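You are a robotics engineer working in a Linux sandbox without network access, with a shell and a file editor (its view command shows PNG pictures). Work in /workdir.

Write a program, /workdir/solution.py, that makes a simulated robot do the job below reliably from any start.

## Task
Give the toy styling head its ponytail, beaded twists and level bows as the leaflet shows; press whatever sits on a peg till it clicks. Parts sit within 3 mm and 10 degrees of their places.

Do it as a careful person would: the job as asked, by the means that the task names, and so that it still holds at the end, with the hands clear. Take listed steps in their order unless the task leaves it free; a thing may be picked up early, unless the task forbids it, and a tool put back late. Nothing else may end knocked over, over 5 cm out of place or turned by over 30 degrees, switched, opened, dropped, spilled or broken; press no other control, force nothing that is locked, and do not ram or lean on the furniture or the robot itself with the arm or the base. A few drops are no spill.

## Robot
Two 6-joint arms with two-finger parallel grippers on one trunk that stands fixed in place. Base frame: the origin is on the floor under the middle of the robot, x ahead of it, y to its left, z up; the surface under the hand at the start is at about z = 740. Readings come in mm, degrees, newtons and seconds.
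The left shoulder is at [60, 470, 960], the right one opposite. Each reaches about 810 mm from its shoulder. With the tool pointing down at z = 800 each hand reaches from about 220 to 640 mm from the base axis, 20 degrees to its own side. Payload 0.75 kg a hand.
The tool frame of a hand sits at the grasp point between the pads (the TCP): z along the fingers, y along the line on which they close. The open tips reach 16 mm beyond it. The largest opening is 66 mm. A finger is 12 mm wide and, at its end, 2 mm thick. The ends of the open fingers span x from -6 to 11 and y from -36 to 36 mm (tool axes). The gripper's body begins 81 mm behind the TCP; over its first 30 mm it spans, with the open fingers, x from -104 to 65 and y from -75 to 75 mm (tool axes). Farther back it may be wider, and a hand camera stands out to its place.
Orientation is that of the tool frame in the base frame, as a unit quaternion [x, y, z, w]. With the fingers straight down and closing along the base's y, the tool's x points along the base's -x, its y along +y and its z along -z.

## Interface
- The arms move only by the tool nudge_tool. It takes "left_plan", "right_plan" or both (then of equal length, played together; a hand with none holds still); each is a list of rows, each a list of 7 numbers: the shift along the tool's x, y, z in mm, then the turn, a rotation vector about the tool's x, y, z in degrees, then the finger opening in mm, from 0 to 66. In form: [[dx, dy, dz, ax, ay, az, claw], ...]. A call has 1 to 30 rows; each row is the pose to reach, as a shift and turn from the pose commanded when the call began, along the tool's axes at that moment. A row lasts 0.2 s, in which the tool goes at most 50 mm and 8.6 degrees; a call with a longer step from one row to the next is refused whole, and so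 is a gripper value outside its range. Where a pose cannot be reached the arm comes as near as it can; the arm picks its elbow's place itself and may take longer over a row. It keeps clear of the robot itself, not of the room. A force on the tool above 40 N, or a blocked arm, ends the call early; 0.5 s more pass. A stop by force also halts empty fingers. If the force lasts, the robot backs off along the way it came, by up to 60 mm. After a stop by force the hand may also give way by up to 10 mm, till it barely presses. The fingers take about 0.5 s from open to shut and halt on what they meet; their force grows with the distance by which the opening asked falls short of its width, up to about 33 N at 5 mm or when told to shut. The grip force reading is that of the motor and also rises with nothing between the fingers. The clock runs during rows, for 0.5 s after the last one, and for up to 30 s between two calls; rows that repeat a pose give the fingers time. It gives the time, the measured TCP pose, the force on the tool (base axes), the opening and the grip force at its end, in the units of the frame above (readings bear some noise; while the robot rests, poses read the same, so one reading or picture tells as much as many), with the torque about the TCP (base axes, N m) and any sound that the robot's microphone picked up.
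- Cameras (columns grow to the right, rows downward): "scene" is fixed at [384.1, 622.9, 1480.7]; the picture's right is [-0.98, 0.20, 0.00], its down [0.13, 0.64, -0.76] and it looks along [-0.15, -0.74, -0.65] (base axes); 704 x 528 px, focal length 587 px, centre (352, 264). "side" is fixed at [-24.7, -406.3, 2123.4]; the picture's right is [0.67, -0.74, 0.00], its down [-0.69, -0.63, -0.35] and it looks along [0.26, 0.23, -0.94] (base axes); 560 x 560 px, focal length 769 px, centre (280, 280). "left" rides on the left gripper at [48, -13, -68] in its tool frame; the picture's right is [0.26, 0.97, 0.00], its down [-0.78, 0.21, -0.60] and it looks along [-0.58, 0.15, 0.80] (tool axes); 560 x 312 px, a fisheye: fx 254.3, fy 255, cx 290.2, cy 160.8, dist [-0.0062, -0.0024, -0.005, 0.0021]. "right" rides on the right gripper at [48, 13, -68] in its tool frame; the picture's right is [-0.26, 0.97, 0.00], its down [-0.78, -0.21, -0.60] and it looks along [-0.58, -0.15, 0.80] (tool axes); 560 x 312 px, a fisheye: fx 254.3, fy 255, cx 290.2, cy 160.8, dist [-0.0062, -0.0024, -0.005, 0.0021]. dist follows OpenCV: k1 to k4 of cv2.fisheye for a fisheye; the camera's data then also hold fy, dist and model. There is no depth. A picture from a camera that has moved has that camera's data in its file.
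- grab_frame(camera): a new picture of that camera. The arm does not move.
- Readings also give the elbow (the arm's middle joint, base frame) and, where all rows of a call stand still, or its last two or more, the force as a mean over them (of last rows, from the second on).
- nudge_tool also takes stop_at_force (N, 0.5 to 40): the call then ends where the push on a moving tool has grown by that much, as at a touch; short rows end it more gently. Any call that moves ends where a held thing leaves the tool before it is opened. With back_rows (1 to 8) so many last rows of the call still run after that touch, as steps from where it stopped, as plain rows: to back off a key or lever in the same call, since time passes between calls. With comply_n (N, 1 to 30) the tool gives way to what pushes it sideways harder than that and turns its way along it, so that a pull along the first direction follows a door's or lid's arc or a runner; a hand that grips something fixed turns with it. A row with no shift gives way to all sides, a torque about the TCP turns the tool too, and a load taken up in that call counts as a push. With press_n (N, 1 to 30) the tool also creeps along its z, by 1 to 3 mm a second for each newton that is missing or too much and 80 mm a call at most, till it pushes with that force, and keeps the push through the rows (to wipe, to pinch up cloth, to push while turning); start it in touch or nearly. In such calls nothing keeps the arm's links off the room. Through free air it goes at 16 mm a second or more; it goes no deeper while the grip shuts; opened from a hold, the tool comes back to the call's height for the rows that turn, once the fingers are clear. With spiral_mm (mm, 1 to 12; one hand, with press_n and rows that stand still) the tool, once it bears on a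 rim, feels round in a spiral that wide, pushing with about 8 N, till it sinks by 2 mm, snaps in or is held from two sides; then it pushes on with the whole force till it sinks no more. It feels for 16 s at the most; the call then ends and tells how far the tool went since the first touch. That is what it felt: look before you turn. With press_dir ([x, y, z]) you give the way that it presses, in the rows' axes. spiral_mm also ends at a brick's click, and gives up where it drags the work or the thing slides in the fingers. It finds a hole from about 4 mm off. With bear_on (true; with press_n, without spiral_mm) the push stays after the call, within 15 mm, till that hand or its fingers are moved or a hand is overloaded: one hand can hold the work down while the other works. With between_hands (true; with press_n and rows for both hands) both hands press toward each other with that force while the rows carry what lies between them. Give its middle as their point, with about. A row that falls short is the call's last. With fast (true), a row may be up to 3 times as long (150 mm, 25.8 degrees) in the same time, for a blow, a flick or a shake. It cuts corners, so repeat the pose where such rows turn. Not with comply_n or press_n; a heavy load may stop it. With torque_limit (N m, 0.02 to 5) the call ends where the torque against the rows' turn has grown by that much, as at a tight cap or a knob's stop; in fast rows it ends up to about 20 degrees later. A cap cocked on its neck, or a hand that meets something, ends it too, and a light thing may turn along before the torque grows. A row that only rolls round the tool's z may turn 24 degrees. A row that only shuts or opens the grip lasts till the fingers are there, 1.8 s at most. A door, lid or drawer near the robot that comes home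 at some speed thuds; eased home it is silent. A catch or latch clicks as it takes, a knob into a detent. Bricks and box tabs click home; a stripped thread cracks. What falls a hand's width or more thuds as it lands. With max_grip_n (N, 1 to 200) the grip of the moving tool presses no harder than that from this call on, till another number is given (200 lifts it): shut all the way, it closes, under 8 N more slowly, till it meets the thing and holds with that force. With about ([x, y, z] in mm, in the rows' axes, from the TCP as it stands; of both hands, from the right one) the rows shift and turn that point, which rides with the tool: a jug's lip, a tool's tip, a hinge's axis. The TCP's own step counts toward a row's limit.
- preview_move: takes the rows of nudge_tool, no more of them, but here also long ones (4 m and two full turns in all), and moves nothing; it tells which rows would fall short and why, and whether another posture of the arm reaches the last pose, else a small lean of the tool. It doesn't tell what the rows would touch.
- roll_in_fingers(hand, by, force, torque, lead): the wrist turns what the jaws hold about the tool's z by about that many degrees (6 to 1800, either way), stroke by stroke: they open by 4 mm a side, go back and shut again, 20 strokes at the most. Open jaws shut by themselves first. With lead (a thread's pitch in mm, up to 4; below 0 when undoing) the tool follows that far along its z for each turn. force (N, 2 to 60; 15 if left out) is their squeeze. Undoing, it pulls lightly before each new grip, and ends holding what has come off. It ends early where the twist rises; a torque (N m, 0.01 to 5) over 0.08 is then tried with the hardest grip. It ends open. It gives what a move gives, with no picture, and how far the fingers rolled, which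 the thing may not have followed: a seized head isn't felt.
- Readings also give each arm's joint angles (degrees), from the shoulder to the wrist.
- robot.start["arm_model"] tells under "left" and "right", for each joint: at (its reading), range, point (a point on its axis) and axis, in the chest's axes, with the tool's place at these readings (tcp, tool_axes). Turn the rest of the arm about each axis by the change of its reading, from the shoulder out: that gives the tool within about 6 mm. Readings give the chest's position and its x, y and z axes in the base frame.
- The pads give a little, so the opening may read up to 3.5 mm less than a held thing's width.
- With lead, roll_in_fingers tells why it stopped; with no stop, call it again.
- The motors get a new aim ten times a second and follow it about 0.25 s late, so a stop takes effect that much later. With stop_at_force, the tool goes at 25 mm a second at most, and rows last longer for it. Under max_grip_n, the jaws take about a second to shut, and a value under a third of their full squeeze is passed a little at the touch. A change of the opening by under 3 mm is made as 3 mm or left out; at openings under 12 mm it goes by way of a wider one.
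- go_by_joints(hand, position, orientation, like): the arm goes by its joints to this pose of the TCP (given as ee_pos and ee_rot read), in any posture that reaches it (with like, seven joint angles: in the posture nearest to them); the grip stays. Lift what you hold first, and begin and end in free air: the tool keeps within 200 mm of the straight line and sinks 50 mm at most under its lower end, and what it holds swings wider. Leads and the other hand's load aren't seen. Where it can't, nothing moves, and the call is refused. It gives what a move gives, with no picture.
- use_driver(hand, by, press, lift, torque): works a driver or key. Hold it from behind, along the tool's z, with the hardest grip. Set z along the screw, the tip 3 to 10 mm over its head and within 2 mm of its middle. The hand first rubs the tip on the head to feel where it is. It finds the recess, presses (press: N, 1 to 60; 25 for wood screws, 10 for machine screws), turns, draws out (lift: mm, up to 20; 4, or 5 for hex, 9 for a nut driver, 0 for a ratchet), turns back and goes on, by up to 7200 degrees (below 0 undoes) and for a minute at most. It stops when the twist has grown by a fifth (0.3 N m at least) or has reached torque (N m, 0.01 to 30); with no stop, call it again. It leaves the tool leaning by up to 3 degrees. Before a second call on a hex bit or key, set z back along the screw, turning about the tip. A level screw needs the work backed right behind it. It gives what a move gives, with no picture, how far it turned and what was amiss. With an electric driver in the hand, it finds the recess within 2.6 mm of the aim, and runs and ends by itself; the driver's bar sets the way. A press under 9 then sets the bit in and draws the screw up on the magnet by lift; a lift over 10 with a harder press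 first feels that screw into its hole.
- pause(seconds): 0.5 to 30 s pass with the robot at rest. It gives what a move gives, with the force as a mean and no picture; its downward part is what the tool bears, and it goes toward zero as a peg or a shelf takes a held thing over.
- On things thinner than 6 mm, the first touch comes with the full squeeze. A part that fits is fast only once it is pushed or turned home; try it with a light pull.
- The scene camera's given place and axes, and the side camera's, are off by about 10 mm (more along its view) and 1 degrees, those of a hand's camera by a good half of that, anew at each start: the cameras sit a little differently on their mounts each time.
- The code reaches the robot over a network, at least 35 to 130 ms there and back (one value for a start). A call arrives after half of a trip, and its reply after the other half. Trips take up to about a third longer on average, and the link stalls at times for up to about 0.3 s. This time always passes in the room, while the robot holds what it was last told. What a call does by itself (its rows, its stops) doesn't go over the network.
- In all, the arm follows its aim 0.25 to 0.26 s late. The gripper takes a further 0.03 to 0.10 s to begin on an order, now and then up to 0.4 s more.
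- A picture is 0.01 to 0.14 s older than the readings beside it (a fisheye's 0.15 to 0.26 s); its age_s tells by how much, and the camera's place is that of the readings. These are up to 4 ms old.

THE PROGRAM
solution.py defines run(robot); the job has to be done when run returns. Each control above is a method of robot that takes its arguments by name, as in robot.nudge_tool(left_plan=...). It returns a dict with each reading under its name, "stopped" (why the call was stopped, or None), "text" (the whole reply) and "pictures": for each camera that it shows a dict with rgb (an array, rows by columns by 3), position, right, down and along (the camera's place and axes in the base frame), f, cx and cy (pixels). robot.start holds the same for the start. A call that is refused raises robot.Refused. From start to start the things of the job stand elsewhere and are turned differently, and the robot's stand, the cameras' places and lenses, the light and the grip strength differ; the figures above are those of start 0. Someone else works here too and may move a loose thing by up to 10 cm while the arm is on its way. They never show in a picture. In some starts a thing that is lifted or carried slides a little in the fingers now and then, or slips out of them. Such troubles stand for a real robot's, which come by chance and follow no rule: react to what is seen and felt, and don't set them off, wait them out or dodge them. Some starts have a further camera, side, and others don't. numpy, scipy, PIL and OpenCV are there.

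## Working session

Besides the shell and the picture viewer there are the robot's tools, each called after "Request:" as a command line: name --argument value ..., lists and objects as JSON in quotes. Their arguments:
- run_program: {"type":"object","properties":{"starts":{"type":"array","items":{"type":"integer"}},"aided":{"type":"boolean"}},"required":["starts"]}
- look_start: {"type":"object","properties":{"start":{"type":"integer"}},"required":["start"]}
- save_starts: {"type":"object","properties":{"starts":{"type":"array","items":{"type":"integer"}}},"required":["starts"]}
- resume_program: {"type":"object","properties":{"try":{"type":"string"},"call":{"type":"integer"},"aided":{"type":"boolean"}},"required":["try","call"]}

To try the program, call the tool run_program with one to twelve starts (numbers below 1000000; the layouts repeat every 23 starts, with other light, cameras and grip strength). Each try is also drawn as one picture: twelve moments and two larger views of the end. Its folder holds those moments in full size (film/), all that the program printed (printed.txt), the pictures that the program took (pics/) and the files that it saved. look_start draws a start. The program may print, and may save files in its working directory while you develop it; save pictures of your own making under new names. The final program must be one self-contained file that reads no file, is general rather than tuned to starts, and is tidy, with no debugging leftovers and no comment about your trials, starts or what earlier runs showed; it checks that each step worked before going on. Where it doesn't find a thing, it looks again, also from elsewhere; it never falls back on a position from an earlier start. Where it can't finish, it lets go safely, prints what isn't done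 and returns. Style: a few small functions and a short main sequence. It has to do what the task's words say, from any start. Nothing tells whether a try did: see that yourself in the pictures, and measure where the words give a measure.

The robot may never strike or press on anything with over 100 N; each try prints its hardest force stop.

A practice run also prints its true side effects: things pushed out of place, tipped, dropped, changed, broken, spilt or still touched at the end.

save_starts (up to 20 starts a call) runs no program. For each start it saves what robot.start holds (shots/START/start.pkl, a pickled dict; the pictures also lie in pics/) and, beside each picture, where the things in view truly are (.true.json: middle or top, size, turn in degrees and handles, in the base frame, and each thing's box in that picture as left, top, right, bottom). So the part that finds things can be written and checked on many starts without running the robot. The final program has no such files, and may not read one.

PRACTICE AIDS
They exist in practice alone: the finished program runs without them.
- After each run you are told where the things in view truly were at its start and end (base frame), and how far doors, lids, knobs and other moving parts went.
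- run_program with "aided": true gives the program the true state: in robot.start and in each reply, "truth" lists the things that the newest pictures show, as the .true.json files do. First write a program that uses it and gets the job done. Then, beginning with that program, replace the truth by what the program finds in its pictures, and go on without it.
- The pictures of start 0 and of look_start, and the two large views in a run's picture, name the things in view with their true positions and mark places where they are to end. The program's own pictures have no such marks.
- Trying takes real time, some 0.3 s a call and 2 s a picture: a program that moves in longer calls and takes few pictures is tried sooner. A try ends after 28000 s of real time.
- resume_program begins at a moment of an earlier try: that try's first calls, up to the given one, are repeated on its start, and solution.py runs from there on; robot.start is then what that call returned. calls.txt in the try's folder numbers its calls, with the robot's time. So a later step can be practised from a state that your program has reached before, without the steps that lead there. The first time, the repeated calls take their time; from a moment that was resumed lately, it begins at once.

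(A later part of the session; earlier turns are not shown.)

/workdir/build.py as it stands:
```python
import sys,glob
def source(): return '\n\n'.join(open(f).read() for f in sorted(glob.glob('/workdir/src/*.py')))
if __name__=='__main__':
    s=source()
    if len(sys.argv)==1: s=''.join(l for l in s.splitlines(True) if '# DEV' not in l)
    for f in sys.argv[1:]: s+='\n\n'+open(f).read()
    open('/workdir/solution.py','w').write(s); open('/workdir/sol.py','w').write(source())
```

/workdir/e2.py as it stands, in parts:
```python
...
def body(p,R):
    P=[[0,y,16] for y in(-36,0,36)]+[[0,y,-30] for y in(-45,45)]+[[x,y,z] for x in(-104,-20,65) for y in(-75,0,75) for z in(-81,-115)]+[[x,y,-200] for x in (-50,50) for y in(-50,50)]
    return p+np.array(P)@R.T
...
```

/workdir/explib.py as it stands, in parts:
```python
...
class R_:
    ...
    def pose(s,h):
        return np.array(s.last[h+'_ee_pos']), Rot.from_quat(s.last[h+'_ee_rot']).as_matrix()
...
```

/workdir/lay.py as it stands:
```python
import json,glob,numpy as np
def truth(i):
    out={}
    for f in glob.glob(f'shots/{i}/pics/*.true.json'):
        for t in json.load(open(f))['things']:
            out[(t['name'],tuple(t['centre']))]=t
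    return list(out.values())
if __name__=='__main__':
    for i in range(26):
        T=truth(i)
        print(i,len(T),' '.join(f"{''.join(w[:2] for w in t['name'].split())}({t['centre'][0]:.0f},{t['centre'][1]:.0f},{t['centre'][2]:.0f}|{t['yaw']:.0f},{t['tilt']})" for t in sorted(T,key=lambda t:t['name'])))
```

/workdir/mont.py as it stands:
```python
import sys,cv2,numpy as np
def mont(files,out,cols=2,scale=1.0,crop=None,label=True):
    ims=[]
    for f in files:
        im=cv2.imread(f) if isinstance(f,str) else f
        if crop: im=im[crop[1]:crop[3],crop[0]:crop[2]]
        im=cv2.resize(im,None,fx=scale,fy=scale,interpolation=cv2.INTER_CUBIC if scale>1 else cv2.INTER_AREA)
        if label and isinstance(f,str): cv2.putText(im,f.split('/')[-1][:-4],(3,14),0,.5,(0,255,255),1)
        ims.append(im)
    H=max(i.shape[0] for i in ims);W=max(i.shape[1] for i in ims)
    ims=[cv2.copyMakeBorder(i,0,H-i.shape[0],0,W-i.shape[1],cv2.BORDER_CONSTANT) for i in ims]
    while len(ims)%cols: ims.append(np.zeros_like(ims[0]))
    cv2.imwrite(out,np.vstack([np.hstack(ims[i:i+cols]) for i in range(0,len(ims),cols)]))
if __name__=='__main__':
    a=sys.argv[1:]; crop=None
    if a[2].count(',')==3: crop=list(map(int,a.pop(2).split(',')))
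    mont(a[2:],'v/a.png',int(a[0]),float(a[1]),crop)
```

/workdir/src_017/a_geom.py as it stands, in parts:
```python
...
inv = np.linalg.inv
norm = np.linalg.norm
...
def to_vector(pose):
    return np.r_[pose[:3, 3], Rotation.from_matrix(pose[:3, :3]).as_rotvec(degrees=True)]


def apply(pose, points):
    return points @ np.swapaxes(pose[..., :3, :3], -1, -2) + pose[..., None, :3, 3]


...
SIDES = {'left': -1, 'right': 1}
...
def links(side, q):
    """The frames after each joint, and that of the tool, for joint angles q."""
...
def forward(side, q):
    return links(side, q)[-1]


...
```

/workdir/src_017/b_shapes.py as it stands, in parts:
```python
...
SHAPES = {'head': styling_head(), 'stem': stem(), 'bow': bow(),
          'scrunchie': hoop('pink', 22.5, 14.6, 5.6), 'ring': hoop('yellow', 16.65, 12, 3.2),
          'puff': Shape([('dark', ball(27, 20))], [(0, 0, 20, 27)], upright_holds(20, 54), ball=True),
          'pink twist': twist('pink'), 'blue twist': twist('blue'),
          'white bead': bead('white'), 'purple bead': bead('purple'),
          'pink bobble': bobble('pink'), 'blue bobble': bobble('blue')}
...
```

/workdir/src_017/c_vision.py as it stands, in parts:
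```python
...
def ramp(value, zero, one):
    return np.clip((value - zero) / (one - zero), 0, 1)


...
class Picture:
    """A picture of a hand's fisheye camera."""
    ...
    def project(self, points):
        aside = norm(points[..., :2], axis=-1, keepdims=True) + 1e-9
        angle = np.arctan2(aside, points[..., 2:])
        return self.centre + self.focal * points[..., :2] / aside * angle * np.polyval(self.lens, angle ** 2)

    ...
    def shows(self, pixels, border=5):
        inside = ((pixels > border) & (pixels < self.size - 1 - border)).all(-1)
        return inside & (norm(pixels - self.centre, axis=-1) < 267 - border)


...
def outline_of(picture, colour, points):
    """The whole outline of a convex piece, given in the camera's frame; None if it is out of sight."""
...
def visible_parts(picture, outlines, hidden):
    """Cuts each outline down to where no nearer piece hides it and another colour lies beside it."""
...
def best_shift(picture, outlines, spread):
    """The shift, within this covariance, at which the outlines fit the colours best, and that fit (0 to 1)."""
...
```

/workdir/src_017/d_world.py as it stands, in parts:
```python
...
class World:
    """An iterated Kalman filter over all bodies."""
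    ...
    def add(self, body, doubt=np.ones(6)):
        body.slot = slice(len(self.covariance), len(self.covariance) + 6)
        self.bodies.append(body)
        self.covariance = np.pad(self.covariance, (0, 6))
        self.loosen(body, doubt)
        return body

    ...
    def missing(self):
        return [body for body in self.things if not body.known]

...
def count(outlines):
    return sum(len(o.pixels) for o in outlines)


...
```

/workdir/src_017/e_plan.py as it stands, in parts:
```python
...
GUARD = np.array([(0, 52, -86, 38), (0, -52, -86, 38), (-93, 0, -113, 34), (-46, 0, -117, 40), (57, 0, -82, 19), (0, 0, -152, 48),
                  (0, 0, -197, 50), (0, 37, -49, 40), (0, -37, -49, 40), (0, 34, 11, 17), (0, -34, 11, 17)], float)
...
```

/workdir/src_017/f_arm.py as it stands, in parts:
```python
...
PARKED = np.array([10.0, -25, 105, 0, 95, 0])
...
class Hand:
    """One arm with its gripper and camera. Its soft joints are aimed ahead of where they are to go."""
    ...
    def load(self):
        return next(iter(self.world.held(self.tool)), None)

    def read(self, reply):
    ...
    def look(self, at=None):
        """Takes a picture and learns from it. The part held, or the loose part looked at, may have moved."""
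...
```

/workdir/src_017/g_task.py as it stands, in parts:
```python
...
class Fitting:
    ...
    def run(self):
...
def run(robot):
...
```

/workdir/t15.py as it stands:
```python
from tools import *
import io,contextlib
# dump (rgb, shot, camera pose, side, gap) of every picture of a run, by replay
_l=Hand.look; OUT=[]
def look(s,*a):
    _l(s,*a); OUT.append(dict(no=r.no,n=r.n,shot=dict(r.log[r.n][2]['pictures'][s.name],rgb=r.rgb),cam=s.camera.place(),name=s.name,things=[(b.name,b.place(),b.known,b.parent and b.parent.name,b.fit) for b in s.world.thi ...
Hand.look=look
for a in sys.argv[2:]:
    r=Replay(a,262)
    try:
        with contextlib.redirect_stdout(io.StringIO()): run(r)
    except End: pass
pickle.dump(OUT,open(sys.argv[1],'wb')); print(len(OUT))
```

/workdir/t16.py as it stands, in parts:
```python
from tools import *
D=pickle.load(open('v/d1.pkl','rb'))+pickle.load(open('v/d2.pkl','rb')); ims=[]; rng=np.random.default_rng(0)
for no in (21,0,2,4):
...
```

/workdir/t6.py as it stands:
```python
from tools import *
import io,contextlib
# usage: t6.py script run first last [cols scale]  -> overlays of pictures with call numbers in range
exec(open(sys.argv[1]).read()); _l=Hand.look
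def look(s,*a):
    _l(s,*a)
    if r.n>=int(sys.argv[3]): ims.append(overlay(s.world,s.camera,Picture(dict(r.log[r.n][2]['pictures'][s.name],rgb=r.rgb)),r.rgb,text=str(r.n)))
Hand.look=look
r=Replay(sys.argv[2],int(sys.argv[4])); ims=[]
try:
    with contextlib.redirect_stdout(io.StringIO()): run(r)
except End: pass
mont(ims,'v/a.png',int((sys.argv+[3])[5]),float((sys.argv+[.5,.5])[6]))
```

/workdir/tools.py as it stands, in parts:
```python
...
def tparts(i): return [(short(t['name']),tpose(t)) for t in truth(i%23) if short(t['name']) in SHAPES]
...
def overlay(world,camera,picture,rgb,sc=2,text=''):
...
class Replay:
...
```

```bash
cd /workdir && grep -v -E "^   (left|at|swivel)" runs/017_start0/notes.txt | cut -c1-170 | tail -n +12 | head -60; echo; grep -v -E "^   (left|at|swivel)" runs/017_start2/notes.txt | cut -c1-170
```

```text
   fit 0.62 0.54 lined 0.5,0.1,11.5 down -0.5,-0.4,0.9 15N(14) -0.1,-0.2,-0.2 tool [-0.5  0.3  0.3]
white bead left 0.2 tilt 28  # 182
   fit 1.24 0.00 lined -1.0,-0.8,44.5 down -0.2,0.9,1.2 tool [ 0.8  0.7 -0.9]
white bead right 0.2 tilt 20  # 210
   fit 1.27 1.00 lined -0.8,-1.0,44.8 p-0.3,1.5,31.4 down -0.1,-0.2,2.4 tool [ 0.7  0.  -2.3]
purple bead left 0.2 tilt 28  # 237
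   fit 1.00 0.00 lined -0.0,-0.2,29.5 down -0.2,0.8,0.9 tool [ 0.3  0.9 -0.9]
purple bead right 2.5 tilt 28  # 263
   fit 1.00 0.00 lined -0.2,-0.8,29.0 X0.5,-0.2,20.2 down 1.0,0.7,3.1 tool [ 0.8 -0.4 -3.2]
pink bobble left 0.2 tilt 28  # 292
   fit 1.00 0.00 lined -0.0,0.2,12.3 X-1.0,0.6,9.0 down -0.6,1.3,2.8 25N(25) -0.9,1.0,0.6 tool [ 0.5  0.8 -1.8]
blue bobble right 1.1 tilt 28  # 320
   fit 1.00 0.00 lined -0.1,1.2,13.0 X0.3,1.4,12.4 X2.5,2.0,12.6 X0.1,0.2,11.5 X-0.5,3.8,12.6 X4.4,2.0,12.4 p-1.1,-0.4,8.4 X-0.5,0.4,4.9 X-0.3,0.2,5.0 X3.4,-0.9,12.0 X-1.
   fit 1.00 0.00 lined 0.4,0.1,12.5 X0.6,0.6,12.3 X0.8,2.4,13.1 X1.7,-0.2,13.1 X0.0,2.3,13.3 X4.3,-0.5,12.9 X-0.1,0.3,5.8 X-0.1,0.3,5.6 X4.0,-1.2,13.0 X-2.9,2.6,12.8 X6.1
   fit 1.00 0.00 lined 0.7,0.2,12.9 X0.8,0.8,12.9 X0.4,2.0,13.5 p-0.1,-0.8,8.8 X0.3,0.0,6.0 X-0.3,0.5,6.2 X3.8,1.4,13.2 X-2.2,0.2,13.2 X1.2,3.9,13.2 X3.0,-2.1,13.2 X-2.6,
   fit 1.00 0.00 lined 0.3,0.2,12.1 X0.1,0.4,6.2 X0.6,5.5,13.7 p-0.7,-0.5,9.4 X0.4,-0.2,6.3 X-0.2,5.6,13.7 X2.6,2.9,13.5 p-0.9,-0.3,9.9 X-0.7,-0.2,6.0 X-0.2,0.3,6.0 X0.9,
blue bobble: the part does not go onto its pin
blue bobble right 0.6 tilt 28  # 508
   fit 1.00 0.00 lined -0.4,0.6,13.3 X-0.2,0.4,4.9 X0.9,1.1,11.9 X-0.4,0.6,5.0 X-0.3,0.7,5.0 X3.2,3.0,12.1 X-3.6,-1.1,12.0 X1.0,3.9,12.1 X1.4,-0.7,11.9 X-3.7,2.6,11.7 X2.
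   fit 1.00 0.00 lined -0.6,0.7,12.8 p-0.7,-0.7,7.8 X-0.5,0.6,6.0 X0.8,0.6,12.4 X-0.0,0.4,11.8 X-0.5,3.6,13.0 X2.5,0.7,12.9 X-2.1,0.9,13.0 X1.5,5.8,12.9 X3.4,-1.7,12.8 X-
   fit 1.00 0.00 lined 0.1,0.7,12.9 p-0.1,-1.0,7.9 X-0.2,0.3,6.0 X0.4,0.1,12.2 X0.1,-0.2,6.0 X0.1,0.3,5.8 X0.5,-0.1,12.2 X-3.6,-0.2,13.1 X0.5,4.1,12.9 X2.6,-2.8,12.9 X-4.
   fit 1.00 0.00 lined -0.7,-0.0,12.1 X-0.5,0.3,6.2 p-0.7,-1.0,7.8 X-0.1,0.4,5.9 X0.1,-0.5,5.9 X-0.3,0.4,6.0 X0.3,-0.6,12.1 X-2.7,0.1,13.4 X1.0,4.6,13.2 X2.8,-1.3,13.1 X-
blue bobble: the part does not go onto its pin
   route -1.7
blue bobble right 0.3 tilt 20  # 697
   route -3.0
   fit 1.00 0.00 lined 0.7,-0.1,12.3 X-0.3,0.4,5.3 X1.0,0.8,11.8 X-0.6,0.4,5.0 X-0.1,0.7,4.9 X2.5,0.7,12.2 X-1.9,-1.2,12.0 X0.8,3.6,12.1 X1.5,-2.7,12.0 X-3.1,2.2,12.0 X2.
   fit 0.99 0.00 lined -0.1,1.0,12.7 X-0.3,1.3,12.7 X1.4,1.3,13.0 X-0.3,0.3,5.6 X-3.6,3.5,12.8 X3.2,0.4,12.8 X-2.3,-1.1,12.6 X1.1,4.0,12.4 X1.8,-2.2,12.6 X-3.0,2.2,12.3 X
   fit 0.99 0.00 lined -0.3,-0.6,12.1 X-0.1,0.9,5.6 X0.7,1.4,12.6 p-0.5,-0.6,8.4 X0.2,0.4,5.6 X-3.3,5.3,12.8 X2.5,2.2,12.7 X-2.1,-0.6,12.8 X1.6,4.1,12.5 X0.9,0.8,12.0 X-2
   fit 0.98 0.00 lined 0.5,-0.1,13.2 X0.3,0.7,12.1 X-0.1,3.2,13.1 X0.2,0.7,5.7 X-3.6,4.8,12.8 X2.5,0.8,12.7 X-3.5,0.1,12.7 X-0.8,4.7,12.5 X1.4,-0.6,12.8 X-5.4,2.4,12.5 X1
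blue bobble: the part does not go onto its pin
blue bobble right 0.6 tilt 20  # 882
   fit 0.97 0.00 lined -0.2,0.5,12.7 X0.0,1.4,11.4 X1.9,3.3,12.4 X-0.1,0.7,4.7 X-0.8,1.7,11.5 X3.2,1.3,12.0 X-1.7,-0.4,11.9 X1.1,4.2,11.8 X1.2,-2.6,11.9 X-3.0,1.7,11.5 X4
   fit 1.00 0.00 lined 0.7,-0.7,12.7 X0.3,0.7,12.0 X0.3,2.9,12.5 X-0.4,0.2,5.2 X-0.6,0.6,5.0 X2.3,2.3,12.3 X-0.7,0.4,4.9 X-0.9,5.6,12.0 X1.6,-1.1,12.1 X-3.6,2.3,12.1 X3.5
   fit 1.00 0.00 lined -0.8,0.2,12.7 X-0.2,1.0,12.0 X0.8,1.9,12.7 X-0.3,0.2,5.2 X-2.9,5.1,12.5 X2.8,1.2,12.4 X-2.3,0.5,12.3 X0.6,4.2,12.3 X1.5,-1.7,12.3 X-3.6,2.0,12.3 X3
   fit 0.96 0.00 lined 0.5,0.1,12.5 X0.2,0.8,12.0 X1.2,2.3,13.0 p-0.1,-0.4,9.5 X0.2,-0.0,5.5 X-0.2,0.6,5.3 X3.8,2.1,12.6 p-0.5,-0.5,9.9 X-0.4,0.2,5.2 X-0.1,0.8,5.4 X2.8,0
blue bobble: the part does not go onto its pin
blue bobble right 0.6 tilt 20  # 1072
   fit 0.98 0.00 lined 0.3,-0.3,12.1 X0.5,0.6,10.9 X1.9,2.6,11.8 X-0.2,0.7,4.6 down -0.6,0.6,4.4
   fit 1.00 0.00 lined -0.7,0.5,12.8 X0.1,1.1,11.9 X2.4,2.5,12.7 X0.3,0.4,5.3 X-1.9,5.1,12.6 X3.8,1.5,12.4 p-0.5,-0.4,8.4 X-0.2,0.4,5.0 X-0.1,0.7,5.1 X2.7,0.4,12.2 X-2.1,
   fit 0.98 0.00 lined 0.2,0.7,12.8 X-0.1,1.8,12.3 X2.3,2.4,12.6 X0.9,0.8,11.8 X-0.3,4.7,12.5 X4.1,1.1,12.2 X-1.6,-0.5,12.4 X1.8,5.2,12.4 X2.8,-0.8,12.4 X-0.2,0.8,11.4 X5
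   fit 1.00 0.00 lined -0.1,0.6,11.8 X-0.0,0.7,11.8 X1.9,2.4,12.6 X0.3,0.2,5.4 X0.2,0.5,5.2 X3.7,0.3,12.3 X-1.7,-0.7,12.4 X0.9,3.8,12.6 X2.1,-2.5,12.7 X-3.5,3.9,12.5 X5.1
blue bobble: the part does not go onto its pin
blue bobble right 0.5 tilt 20  # 1238
   fit 0.98 0.00 lined 0.9,0.2,12.7 X0.2,1.3,11.9 X1.2,2.6,12.4 p-0.4,-0.8,7.8 X-0.1,0.5,5.0 X-0.4,1.2,11.4 X3.6,1.2,12.1 X-2.3,1.5,12.1 X2.2,4.3,11.9 X3.3,-1.3,12.1 X-2.
   fit 0.98 0.00 lined -0.0,-0.3,12.6 X0.2,0.9,11.9 X1.9,2.6,12.8 p-0.3,-0.8,8.4 X-0.3,0.4,5.6 X-1.2,4.7,12.7 X3.9,0.6,12.8 X0.0,0.6,5.2 X0.1,0.5,5.0 X3.1,0.9,12.5 X-1.9,
   fit 0.97 0.00 lined 0.8,-0.7,12.7 X0.4,0.6,12.0 X2.0,2.5,13.0 X0.8,-0.4,12.1 X0.3,4.6,12.7 X4.0,1.9,12.7 X0.0,0.4,5.5 X0.1,0.6,5.3 X2.7,-0.6,12.5 X-3.1,3.3,12.6 X4.6,2
   fit 0.96 0.00 lined -0.1,-0.0,12.4 X-0.0,0.6,11.9 X3.4,2.0,13.0 X-0.1,0.5,5.8 X-0.1,0.4,5.5 X0.9,0.3,12.1 X-1.6,-0.5,12.7 X2.5,4.7,12.6 X1.8,-2.2,12.5 X-1.8,1.8,12.6 X
blue bobble: the part does not go onto its pin
blue bobble right 0.6 tilt 20  # 1423
   fit 1.00 0.00 lined -0.3,-0.0,13.2 X-0.2,0.7,10.5 X2.3,1.7,11.7 down 0.2,0.6,4.1 20N(21) -0.2,0.2,3.0 tool [ 0.8  0.1 -2.9]
bow right 1.2 tilt 10  # 1456
   fit 0.99 0.72 lined 0.6,0.1,11.9 down -0.9,0.4,4.1 10N(14) -0.4,0.3,2.5 tool [ 1.1  0.2 -2.6]
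bow left 6.3 tilt 0 relay # 1479
bow right 2.3 tilt 28  # 1498
   fit 1.00 0.59 lined -1.1,0.2,11.8 X-0.7,0.5,11.5 X2.2,2.0,11.5 down 1.1,0.4,3.2 tool [ 0.6  0.4 -3.4]

stem right 0.8 tilt 90  # 23
   fit 0.59 0.00 lined -0.4,0.1,11.8 p-1.0,0.3,2.3 down -0.9,0.9,2.3 15N(20) -1.0,0.6,0.6 tool [ 0.6 -0.4 -1.4]
scrunchie right 0.3 tilt 28  # 52
   fit 0.99 0.00 lined 0.2,1.1,46.1 down -0.2,-0.1,0.4 tool [ 0.4 -0.5 -0.2]
ring right 5.7 tilt -28  # 80
   fit 1.00 0.50 lined 0.0,-0.3,31.4 down -0.4,0.7,1.4 tool [-1.4  0.  -0.8]
puff right 0.2 tilt 28  # 105
   fit 0.99 0.00 lined 0.0,0.1,13.0 down 0.2,0.3,1.3 15N(16) 0.1,-0.4,-0.8 tool [-0.4 -0.5  0.5]
pink twist left 2.8 tilt 50  # 132
   route -1.5
   fit 0.62 0.82 lined -0.2,0.1,11.4 X2.7,4.0,8.4 X3.3,3.6,8.4 p-0.3,-0.2,5.4 down 0.0,0.2,1.2 20N(21) -0.5,0.3,-0.4 tool [-0.4 -0.2 -0.1]
blue twist right 1.1 tilt 50  # 170
   fit 0.57 0.81 lined -0.4,0.5,11.5 down -0.1,-0.7,1.8 25N(26) -0.7,-0.5,-0.5 tool [-0.6  0.  -0.2]
white bead right 3.8 tilt 10 relay # 197
white bead left 0.8 tilt 20  # 215
   fit 0.86 0.93 lined -0.9,2.6,46.1 down -0.7,-0.8,2.7 tool [ 2.1 -0.1 -2.1]
white bead right 0.2 tilt 20  # 250
   fit 0.93 1.00 lined -0.3,-0.2,44.4 X-0.1,-1.3,35.6 p-0.2,0.6,30.6 down 0.6,-0.6,2.2 tool [ 0.2 -0.3 -2.8]
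purple bead left 0.5 tilt 20  # 280
purple bead: the part is no longer where it was
purple bead right 3.7 tilt 10 relay # 283
purple bead left 0.4 tilt 20  # 300
   fit 1.00 0.00 lined 0.0,1.0,28.8 p-1.2,-1.3,16.1 down 0.6,-0.3,1.5 tool [ 0.5  0.8 -1.4]
purple bead right 0.3 tilt 20  # 330
   fit 1.00 0.00 lined -0.1,-0.7,30.3 X0.9,-0.4,20.2 X2.0,0.7,20.3 X1.2,-1.3,20.4 down 0.1,1.0,2.1 tool [-0.1 -0.1 -2.4]
pink bobble left 0.4 tilt 20  # 367
   fit 0.96 0.00 lined -0.1,0.0,12.0 X4.6,-0.6,11.9 X4.4,1.8,11.8 p-0.5,0.1,8.1 down 1.5,0.1,4.3 20N(20) 0.0,0.5,3.0 tool [ 1.6  0.2 -2.9]
blue bobble right 4.0 tilt 36  # 402
   fit 1.00 0.00 lined -0.4,0.0,12.6 X-1.0,1.4,12.0 X1.0,1.5,11.9 p0.7,-1.4,5.1 X-0.2,-0.4,4.7 X-0.2,-0.2,4.5 X0.6,0.4,10.6 X-3.7,0.9,12.0 X0.1,4.5,11.2 p0.9,-0.7,6.5 X0.
bow right 1.3 tilt 10  # 453
   fit 0.98 0.90 lined -0.1,-0.4,10.0 down -0.5,0.5,4.1 10N(9) -0.6,0.0,2.4 tool [ 1.1  0.3 -2.4]
bow left 8.4 tilt 36 relay # 476
bow right 1.5 tilt 36  # 496
   fit 0.99 0.82 lined -1.0,-0.4,11.7 down -0.3,-0.1,2.1 tool [ 1.5 -0.  -1.6]
```

```bash
cd /workdir && cat > t17.py <<'E'
from tools import *
import io,contextlib
# usage: t17.py run last -> prints each discovery with its error
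_f=World.find; _p=World.put
def find(s,camera,picture,body):
    was=body.known; ok=_f(s,camera,picture,body)
    if ok and body is not s.head:
        T=tparts(r.no); n,t=min(T,key=lambda t:norm(t[1][:3,3]-body.pose[:3,3]-0)); e=min(norm(t[:3,3]-body.pose[:3,3]) for n,t in T if n==body.name)
        if e>15 or r.n>25: LOG.append(f'#{r.n} {body.name} was={was} at {body.pose[:2,3].round()} err {e:.0f} nearest {n}')
    return ok
World.find=find; LOG=[]
r=Replay(sys.argv[1],int(sys.argv[2]))
try:
    with contextlib.redirect_stdout(io.StringIO()): run(r)
except End: pass
print(*LOG[:25],sep='\n')
E
python3 t17.py 17:4 211
```

```text
#4 bow was=False at [ 414. -234.] err 25 nearest bow
#4 scrunchie was=False at [253. -58.] err 21 nearest scrunchie
#4 puff was=False at [ 391. -143.] err 20 nearest puff
#4 pink bobble was=False at [281. 172.] err 16 nearest pink bobble
#4 blue bobble was=False at [539. -87.] err 18 nearest blue bobble
#61 scrunchie was=False at [ 270. -137.] err 62 nearest scrunchie
#146 blue twist was=True at [363.  68.] err 5 nearest blue twist
#190 blue twist was=False at [547. -89.] err 240 nearest blue bobble
```

```bash
cd /workdir && python3 - <<'E'
from lay import truth
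seen=set()
for t in truth(0):
    if t['name'] not in seen: seen.add(t['name']); print(t['name'],t['size'],t['centre'])
E
python3 t6.py empty.py 17:4 184 195 3 .42
```

```text
pink toy scrunchie [45.0, 43.0, 15.0] [296.0, -195.0, 747.0]
yellow ponytail ring [34.0, 32.0, 12.0] [496.0, 11.0, 746.0]
white hair bead [21.0, 20.0, 16.0] [263.0, -292.0, 748.0]
purple hair bead [21.0, 20.0, 16.0] [262.0, 87.0, 748.0]
ponytail stem [27.0, 26.0, 48.0] [479.0, -156.0, 751.0]
curly hair puff [54.0, 54.0, 47.0] [384.0, -245.0, 763.0]
pink banded hair twist [21.0, 21.0, 60.0] [365.0, 158.0, 750.0]
pink ball bobble [25.0, 25.0, 22.0] [435.0, 192.0, 751.0]
blue banded hair twist [21.0, 21.0, 60.0] [430.0, -347.0, 750.0]
blue ball bobble [25.0, 25.0, 22.0] [348.0, -4.0, 751.0]
green toy bow [39.0, 18.0, 16.0] [523.0, 153.0, 748.0]
```

View /workdir/v/a.png

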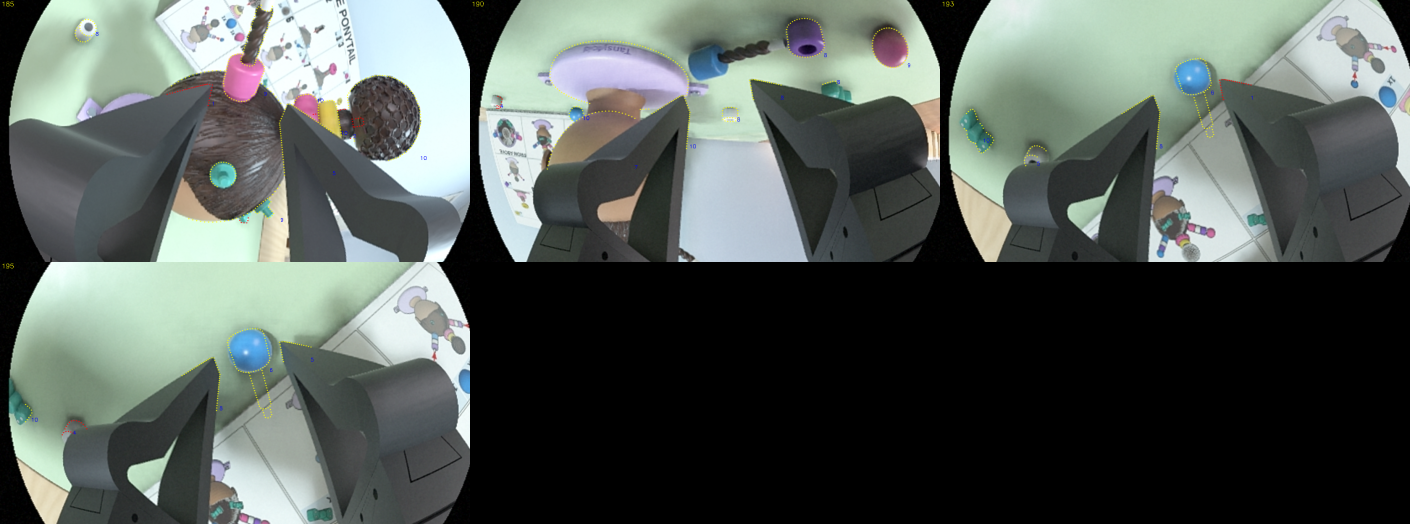

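```bash
cd /workdir && sed -i 's/r=Replay(a,262)/r=Replay(a,560)/' t15.py && (python3 t15.py v/d1.pkl 17:21 17:4 & python3 t15.py v/d2.pkl 17:2 17:0; wait)
cat > t18.py <<'E'
from tools import *
D=pickle.load(open('v/d1.pkl','rb'))+pickle.load(open('v/d2.pkl','rb')); C=[]
for d in D:
    for n,T,known,par,fit in d['things']:
        if not known or fit is None or not (n.endswith('twist') or n=='stem') or par=='head' or fit>.62: continue
        p=apply(inv(d['cam'])@T,np.array([[0,0,25.]]))[0]
        if norm(p)>190 or p[2]<20: continue
        P=Picture(d['shot']); u=P.project(p[None])[0]; h=min(int(255*42/norm(p)),110)
        if not P.shows(u,20): continue
        M=P.maps; im=d['shot']['rgb'][...,::-1].copy(); mp=(np.dstack([np.maximum(M['white'],M['blue']),np.maximum(M['mat']*.6,M['pink']),np.maximum(M['dark'],M['pink'])])*255).astype(np.uint8)
        for c,pts in SHAPES[n].pieces:
            o=outline_of(P,c,apply(inv(d['cam'])@T,pts))
            if o: 
                for x,y in o.pixels.round().astype(int): cv2.circle(mp,(x,y),1,(255,255,255),-1)
        im=(255*(im/255.)**.7).astype(np.uint8)
        cr=np.vstack([cv2.resize(cv2.getRectSubPix(i,(2*h,2*h),tuple(map(float,u))),(170,170)) for i in (im,mp)])
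        cv2.putText(cr,f"{d['no']}:{d['n']} {fit:.2f}",(2,12),0,.45,(0,255,255),1); C.append(cr)
print(len(C)); mont([C[i] for i in np.linspace(0,len(C)-1,min(24,len(C))).astype(int)],'v/a.png',8,1)
E
python3 t18.py
```

```text
204
249
40
```

View /workdir/v/a.png

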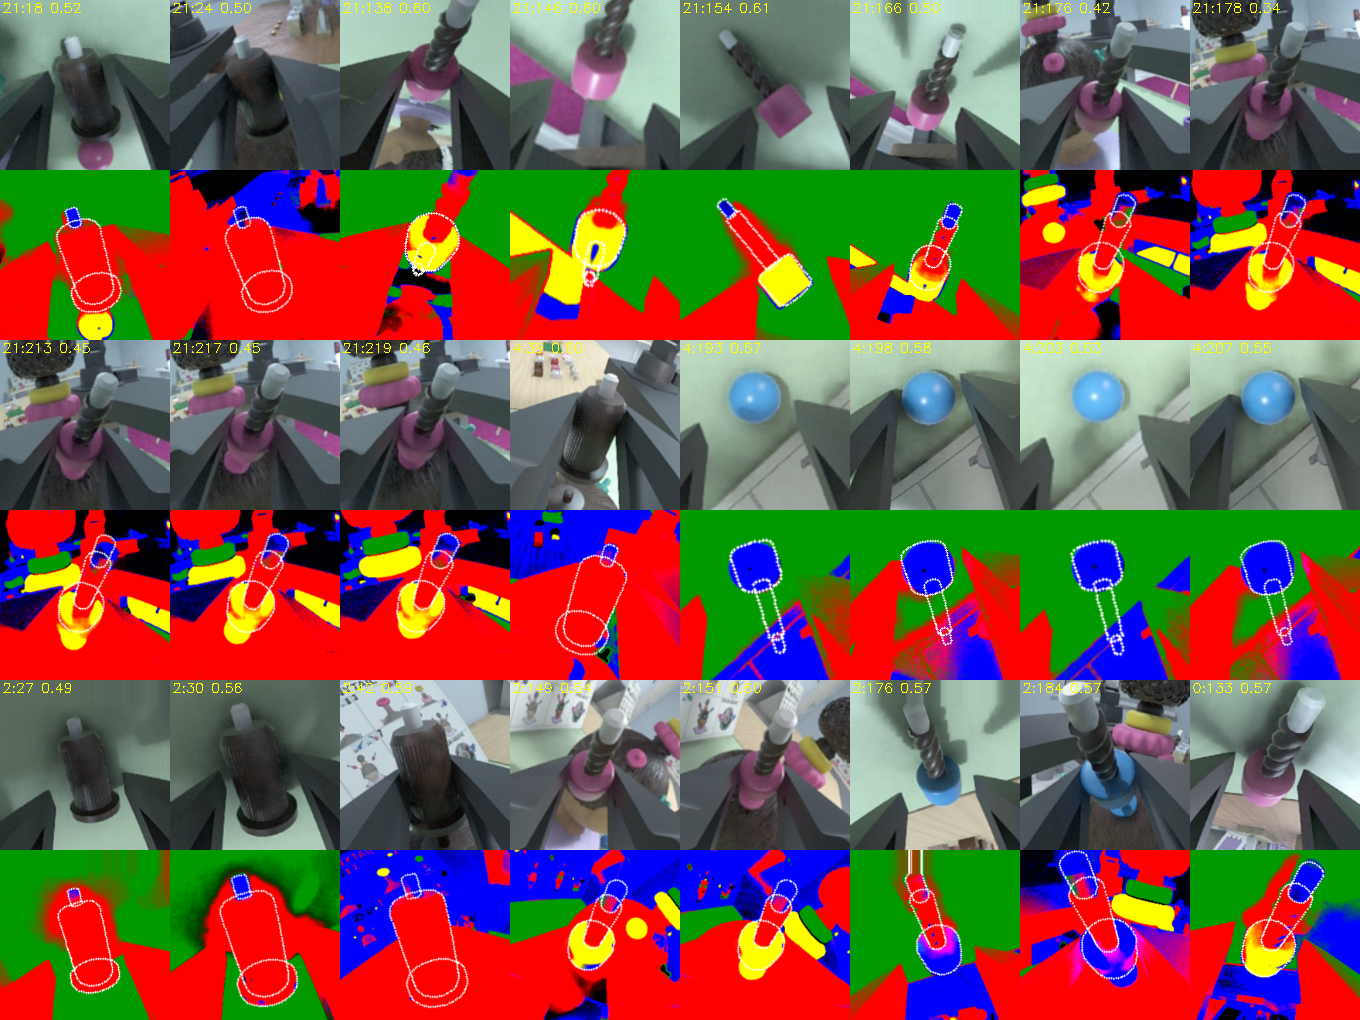

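```bash
cd /workdir && cat > t19.py <<'E'
from tools import *
import io,contextlib
# passive replay of the survey (up to the first closing of the fingers): errors after each picture
def passive(run,verbose=False,last=10**9):
    r=Replay(run); w=World(); H={n:Hand(r,w,n) for n in SIDES}; bad=[]; ims=[]; np_=0
    for i,(name,kw,rep) in enumerate(r.log):
        if i==0 or 'refused' in rep: continue
        if i>last: break
        if name=='grab_frame':
            if kw['camera'] not in H: continue
            r.n=i-1; h=H[kw['camera']]; h.look(); np_+=1
            if verbose: ims.append(overlay(w,h.camera,Picture(dict(rep['pictures'][h.name],rgb=r.rgb)),r.rgb,text=str(i)))
            T=tparts(r.no)
            for p in w.parts:
                if not p.known: continue
                d=min((t for n,t in T if n==p.name),key=lambda t:norm(t[:3,3]-p.pose[:3,3])); e=norm(p.pose[:3,3]-d[:3,3]); a=abs(to_vector(p.pose@inv(d))[5])
                if e>35 or (p.shape.lies and a>25) or (p.name=='bow' and 25<a<155): bad.append(f'{i}:{p.name}({e:.0f},{a:.0f})')
        else:
            if name=='nudge_tool' and any(pl[-1][6]==0 for k,pl in kw.items() if k.endswith('plan')): break
            for h in H.values(): h.read(rep)
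    return r,w,bad,ims,np_
if __name__=='__main__':
  for run in sys.argv[1:]:
    r,w,bad,ims,n=passive(run); print(run,n,'pics; missing',[b.name for b in w.missing()],'bad',*bad[:8],flush=True)
E
cat > surv.sh <<'E'
(python3 t19.py 9:0 9:2 9:3 9:4 9:5 9:6 9:7 9:8 > /tmp/s1.txt 2>&1 & python3 t19.py 9:9 9:10 9:11 9:12 17:21 17:0 17:2 17:4 > /tmp/s2.txt 2>&1; wait); cat /tmp/s1.txt /tmp/s2.txt
E
time bash surv.sh; python3 - <<'E'
from tools import *
L=pickle.load(open('runs/017_start21/log.pkl','rb'))
for i in (150,151,152,155,157): 
    rep=L[i][2]; print(i,rep['right_joint angles'],rep['right_ee_pos'],rep['left_joint angles'],rep['left_ee_pos'])
q=np.delete(L[152][2]['right_joint angles'],2); T=forward(1,q); print(T); print(apply(T,GUARD[:,:3]))
E
```

```text
9:0 10 pics; missing [] bad 4:blue twist(13,100) 7:blue twist(12,100) 7:white bead(182,135) 9:blue twist(11,100) 9:white bead(181,135) 11:blue twist(12,100) 11:white bead(180,135) 13:blue twist(13,100)
9:2 10 pics; missing [] bad 4:blue twist(14,162) 7:blue twist(6,162) 9:stem(22,169) 9:blue twist(5,163) 11:stem(22,169) 11:blue twist(6,163) 13:stem(22,169) 13:blue twist(6,163)
9:3 10 pics; missing ['stem'] bad 9:white bead(128,96) 11:white bead(128,96) 13:white bead(129,96) 16:white bead(127,96) 19:white bead(127,96) 21:white bead(127,96) 23:white bead(127,96) 25:white bead(127,96)
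9:4 10 pics; missing [] bad
9:5 10 pics; missing [] bad 4:blue twist(36,98) 7:blue twist(25,100) 9:blue twist(19,100) 11:blue twist(17,100) 13:blue twist(17,100) 16:blue twist(15,100) 19:blue twist(14,100)
9:6 10 pics; missing [] bad 4:blue bobble(102,22) 7:blue bobble(97,22) 9:blue bobble(98,22) 11:blue bobble(98,22) 13:blue bobble(97,22) 16:blue bobble(93,22) 19:blue bobble(91,22) 21:blue bobble(89,22)
9:7 10 pics; missing [] bad 4:blue twist(171,149) 7:blue twist(171,148) 9:blue twist(169,148) 9:blue bobble(176,35) 11:blue twist(169,148) 11:blue bobble(176,35) 13:blue twist(169,148) 13:blue bobble(176,35)
9:8 10 pics; missing [] bad
9:9 10 pics; missing [] bad 4:blue twist(20,87) 7:blue twist(23,86) 9:stem(44,165) 9:blue twist(22,86) 11:blue twist(22,86) 13:blue twist(23,86) 16:blue twist(17,87) 19:blue twist(13,87)
9:10 10 pics; missing [] bad
9:11 10 pics; missing [] bad 4:bow(30,94) 7:blue twist(361,149) 7:bow(25,94) 9:blue twist(356,148) 9:bow(21,93) 11:blue twist(354,148) 11:bow(17,93) 13:blue twist(354,147)
9:12 10 pics; missing [] bad 4:scrunchie(66,120) 4:white bead(61,149) 4:purple bead(45,74) 4:purple bead(54,178) 4:bow(57,8) 4:bow(80,7) 7:scrunchie(41,120) 7:white bead(40,149)
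17:21 7 pics; missing [] bad 4:blue twist(49,89) 7:blue twist(47,91) 9:blue twist(48,91) 11:blue twist(48,91) 14:blue twist(47,91) 16:blue twist(46,91) 18:blue twist(45,91)
17:0 11 pics; missing [] bad
17:2 12 pics; missing ['white bead'] bad
17:4 11 pics; missing [] bad
real	0m39.349s
user	1m14.358s
sys	0m0.431s
Traceback (most recent call last):
  File "<stdin>", line 4, in <module>
KeyError: 'right_joint angles'
```

```bash
cd /workdir && cat > t20.py <<'E'
from t19 import *
out=[]
for a in sys.argv[1:]:
    run,k=a.split('/'); r,w,bad,ims,n=passive(run,True); out+=[ims[int(j)] for j in k.split(',')]
mont(out,'v/a.png',2,.62)
E
python3 t20.py 9:0/0,1 9:2/0,2 9:7/0 17:21/0
```

```text
(no output)
```

View /workdir/v/a.png

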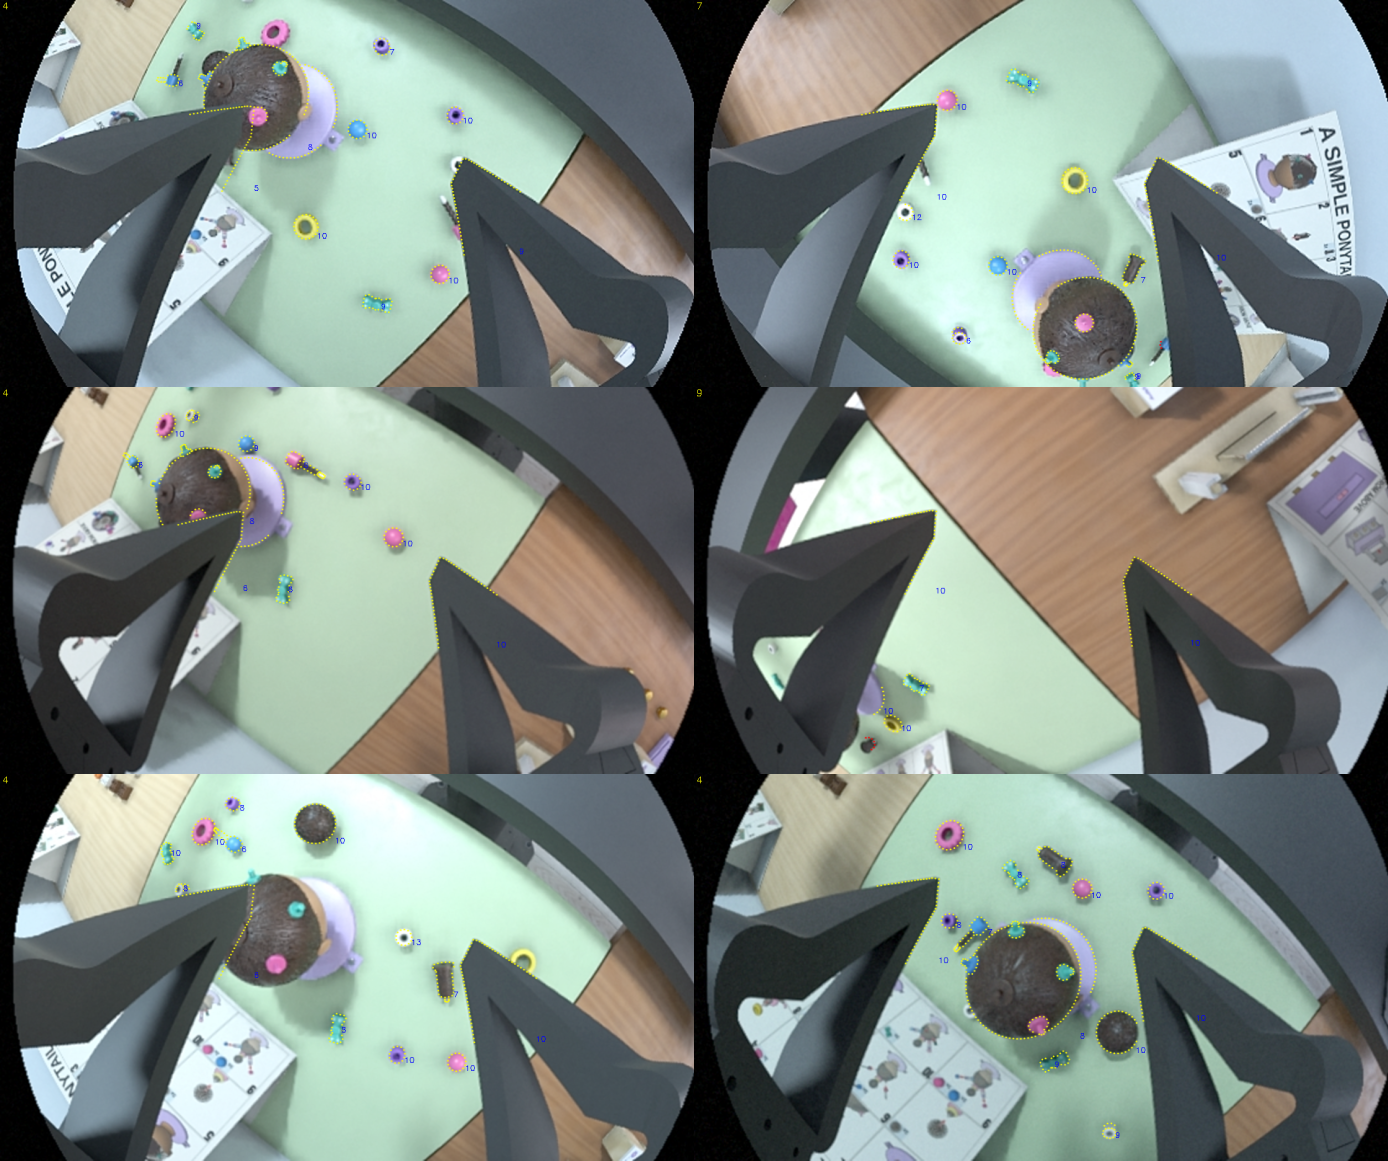

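```bash
cd /workdir && cat > t21.py <<'E'
from tools import *
D=pickle.load(open('v/d1.pkl','rb'))+pickle.load(open('v/d2.pkl','rb')); R={}
w=World()
class Rb: start=None
for d in D[::1]:
    L=[(n,T,par,fit) for n,T,known,par,fit in d['things'] if known and fit is not None and (n.endswith('twist') or n in('stem','puff','head')) and par not in('head','stem') and (n=='head' or norm(T[:3,3]-d['cam'][:3,3])<330)]
    if d['no']==4 and d['n']>185 or len(L)<2: continue
    P=Picture(d['shot']); sm=cv2.GaussianBlur(d['shot']['rgb'].astype(np.float32),(0,0),.7); h,s,v=cv2.split(cv2.cvtColor(sm,cv2.COLOR_RGB2HSV)); r,g,b=cv2.split(sm); gr=(g-(r+b)/2)/(g+10); br=np.percentile(v,80); old=P.maps['dark']
    gm=np.median(gr[P.maps['mat']>.9]) if (P.maps['mat']>.9).sum()>2000 else .17
    V={'old':old,'.12-.08':old*ramp(gr,.12,.08),'.10-.06':old*ramp(gr,.1,.06),'.08-.04':old*ramp(gr,.08,.04),'rel.7-.45':old*ramp(gr,.7*gm,.45*gm),'rg':old*ramp((g-r)/(g+10),.16,.09)}
    for n,T,par,fit in L:
        O=[outline_of(P,c,apply(inv(d['cam'])@T,p)) for c,p in SHAPES[n].pieces]
        if not all(O): continue
        O=[o for o in visible_parts(P,O,np.zeros(P.size[::-1],np.uint8)) if o.colour=='dark' and len(o.pixels)]
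        if count(O)<15: continue
        row=[]
        for k,m in V.items(): P.maps['dark']=m.astype(np.float32); row.append(best_shift(P,O,np.eye(2))[1])
        R.setdefault((n.split()[-1],par),[]).append(row)
print(list(V))
for k,r in R.items(): print(k,len(r),np.mean(r,0),np.percentile(r,10,0))
E
python3 t21.py
```

```text
['old', '.12-.08', '.10-.06', '.08-.04', 'rel.7-.45', 'rg']
('head', None) 71 [0.28 0.28 0.28 0.26 0.28 0.3 ] [0.07 0.09 0.1  0.09 0.11 0.13]
('stem', None) 12 [0.74 0.84 0.79 0.74 0.82 0.88] [0.49 0.74 0.64 0.55 0.71 0.74]
('twist', None) 26 [0.71 0.72 0.69 0.63 0.72 0.73] [0.44 0.43 0.44 0.38 0.49 0.44]
('puff', None) 26 [0.65 0.71 0.66 0.58 0.7  0.72] [0.3  0.37 0.31 0.22 0.37 0.35]
('stem', 'tool') 14 [0.35 0.34 0.34 0.36 0.34 0.47] [0.16 0.16 0.16 0.17 0.16 0.33]
('puff', 'tool') 9 [0.74 0.75 0.75 0.75 0.76 0.82] [0.67 0.65 0.65 0.66 0.66 0.71]
('twist', 'tool') 29 [0.7  0.68 0.67 0.64 0.68 0.67] [0.33 0.34 0.35 0.32 0.34 0.4 ]
```

```bash
cd /workdir && python3 - <<'E'
s=open('t21.py').read()
a=s.index("    V={"); b=s.index("\n",a)
s=s[:a]+"    rg=(g-r)/(g+10); mm=P.maps['mat']>.9; m=np.median(rg[mm]) if mm.sum()>2000 else .2; MM.setdefault((d['no'],d['name']),[]).append(m); V={'old':old,**{f'{a}-{b}':old*ramp(rg,a,b) for a,b in((.2,.13),(.18,.1),(.16,.09),(.13,.07))},**{f'r{a}-{b}':old*ramp(rg,a*m,b*m) for a,b in((.9,.6),(.8,.5),(.7,.4))}}"+s[b:]
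s=s.replace("R={}","R={}; MM={}")+"\nprint({k:np.round(np.median(v),2) for k,v in MM.items()})"
exec(s)
E
```

```text
['old', '0.2-0.13', '0.18-0.1', '0.16-0.09', '0.13-0.07', 'r0.9-0.6', 'r0.8-0.5', 'r0.7-0.4']
('head', None) 71 [0.28 0.3  0.3  0.3  0.29 0.31 0.31 0.3 ] [0.07 0.13 0.13 0.13 0.13 0.14 0.14 0.13]
('stem', None) 12 [0.74 0.89 0.89 0.88 0.84 0.91 0.89 0.87] [0.49 0.82 0.76 0.74 0.64 0.83 0.78 0.73]
('twist', None) 26 [0.71 0.76 0.74 0.73 0.7  0.77 0.75 0.72] [0.44 0.47 0.45 0.44 0.41 0.45 0.43 0.42]
('puff', None) 26 [0.65 0.74 0.73 0.72 0.66 0.76 0.74 0.69] [0.3  0.41 0.38 0.35 0.28 0.43 0.39 0.31]
('stem', 'tool') 14 [0.35 0.41 0.45 0.47 0.5  0.41 0.47 0.51] [0.16 0.24 0.29 0.33 0.36 0.24 0.32 0.36]
('puff', 'tool') 9 [0.74 0.78 0.81 0.82 0.82 0.8  0.82 0.82] [0.67 0.72 0.71 0.71 0.69 0.71 0.69 0.66]
('twist', 'tool') 29 [0.7  0.69 0.68 0.67 0.63 0.69 0.68 0.66] [0.33 0.38 0.4  0.4  0.35 0.39 0.43 0.4 ]
{(21, 'right'): np.float32(0.22), (21, 'left'): np.float32(0.22), (4, 'left'): np.float32(0.16), (4, 'right'): np.float32(0.16), (2, 'right'): np.float32(0.19), (2, 'left'): np.float32(0.15), (0, 'right'): np.float32(0.2), (0, 'left'): np.float32(0.2)}
```

```bash
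cd /workdir && python3 - <<'E'
from tools import *
L=pickle.load(open('runs/017_start21/log.pkl','rb'))
for i in (150,151,152,155,157): 
    rep=L[i][2]
    if 'right_ee_pos' in rep: print(i,rep['right_joint angles'],rep['right_ee_pos'],rep['left_joint angles'],rep['left_ee_pos'])
q=np.delete(L[152][2]['right_joint angles'],2); T=forward(1,q); print(T); print(apply(T,GUARD[:,:3]).round().tolist()); print([f[:3,3].round().tolist() for f in links(1,q)])
print([f[:3,3].round().tolist() for f in links(-1,PARKED)])
E
```

```text
151 [71.8, 25.7, 0.0, 114.2, -25.2, 34.3, -113.3] [232.2, -99.7, 783.0] [9.8, -25.0, 0.0, 104.5, -0.2, 95.2, 0.0] [297.3, 429.9, 1112.9]
152 [71.8, 25.7, 0.0, 114.2, -25.2, 34.3, -113.3] [232.2, -99.7, 783.0] [9.8, -25.0, 0.0, 104.5, -0.2, 95.2, 0.0] [297.3, 429.9, 1112.9]
155 [71.8, 25.7, 0.0, 114.2, -25.2, 34.3, -113.3] [232.2, -99.7, 783.0] [9.8, -25.0, 0.0, 104.5, -0.2, 95.2, 0.0] [297.3, 429.9, 1112.9]
157 [71.8, 25.7, 0.0, 114.2, -25.2, 34.3, -113.3] [232.2, -99.7, 783.0] [9.8, -25.0, 0.0, 104.5, -0.2, 95.2, 0.0] [297.3, 429.9, 1112.9]
[[  0.87   0.42   0.27 232.11]
 [  0.42  -0.91   0.06 -99.92]
 [  0.27   0.06  -0.96 783.27]
 [  0.     0.     0.     1.  ]]
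[[230.0, -152.0, 869.0], [187.0, -58.0, 863.0], [121.0, -146.0, 867.0], [160.0, -126.0, 883.0], [259.0, -81.0, 878.0], [191.0, -109.0, 929.0], [178.0, -112.0, 972.0], [234.0, -136.0, 833.0], [203.0, -69.0, 828.0], [249.0, -130.0, 775.0], [221.0, -68.0, 771.0]]
[[60.0, -470.0, 960.0], [60.0, -470.0, 960.0], [117.0, -295.0, 1205.0], [178.0, -112.0, 975.0], [178.0, -112.0, 975.0], [178.0, -112.0, 975.0], [232.0, -100.0, 783.0]]
[[60.0, 470.0, 960.0], [60.0, 470.0, 960.0], [-12.0, 483.0, 1257.0], [279.0, 431.0, 1309.0], [279.0, 431.0, 1309.0], [279.0, 431.0, 1309.0], [296.0, 428.0, 1110.0]]
```

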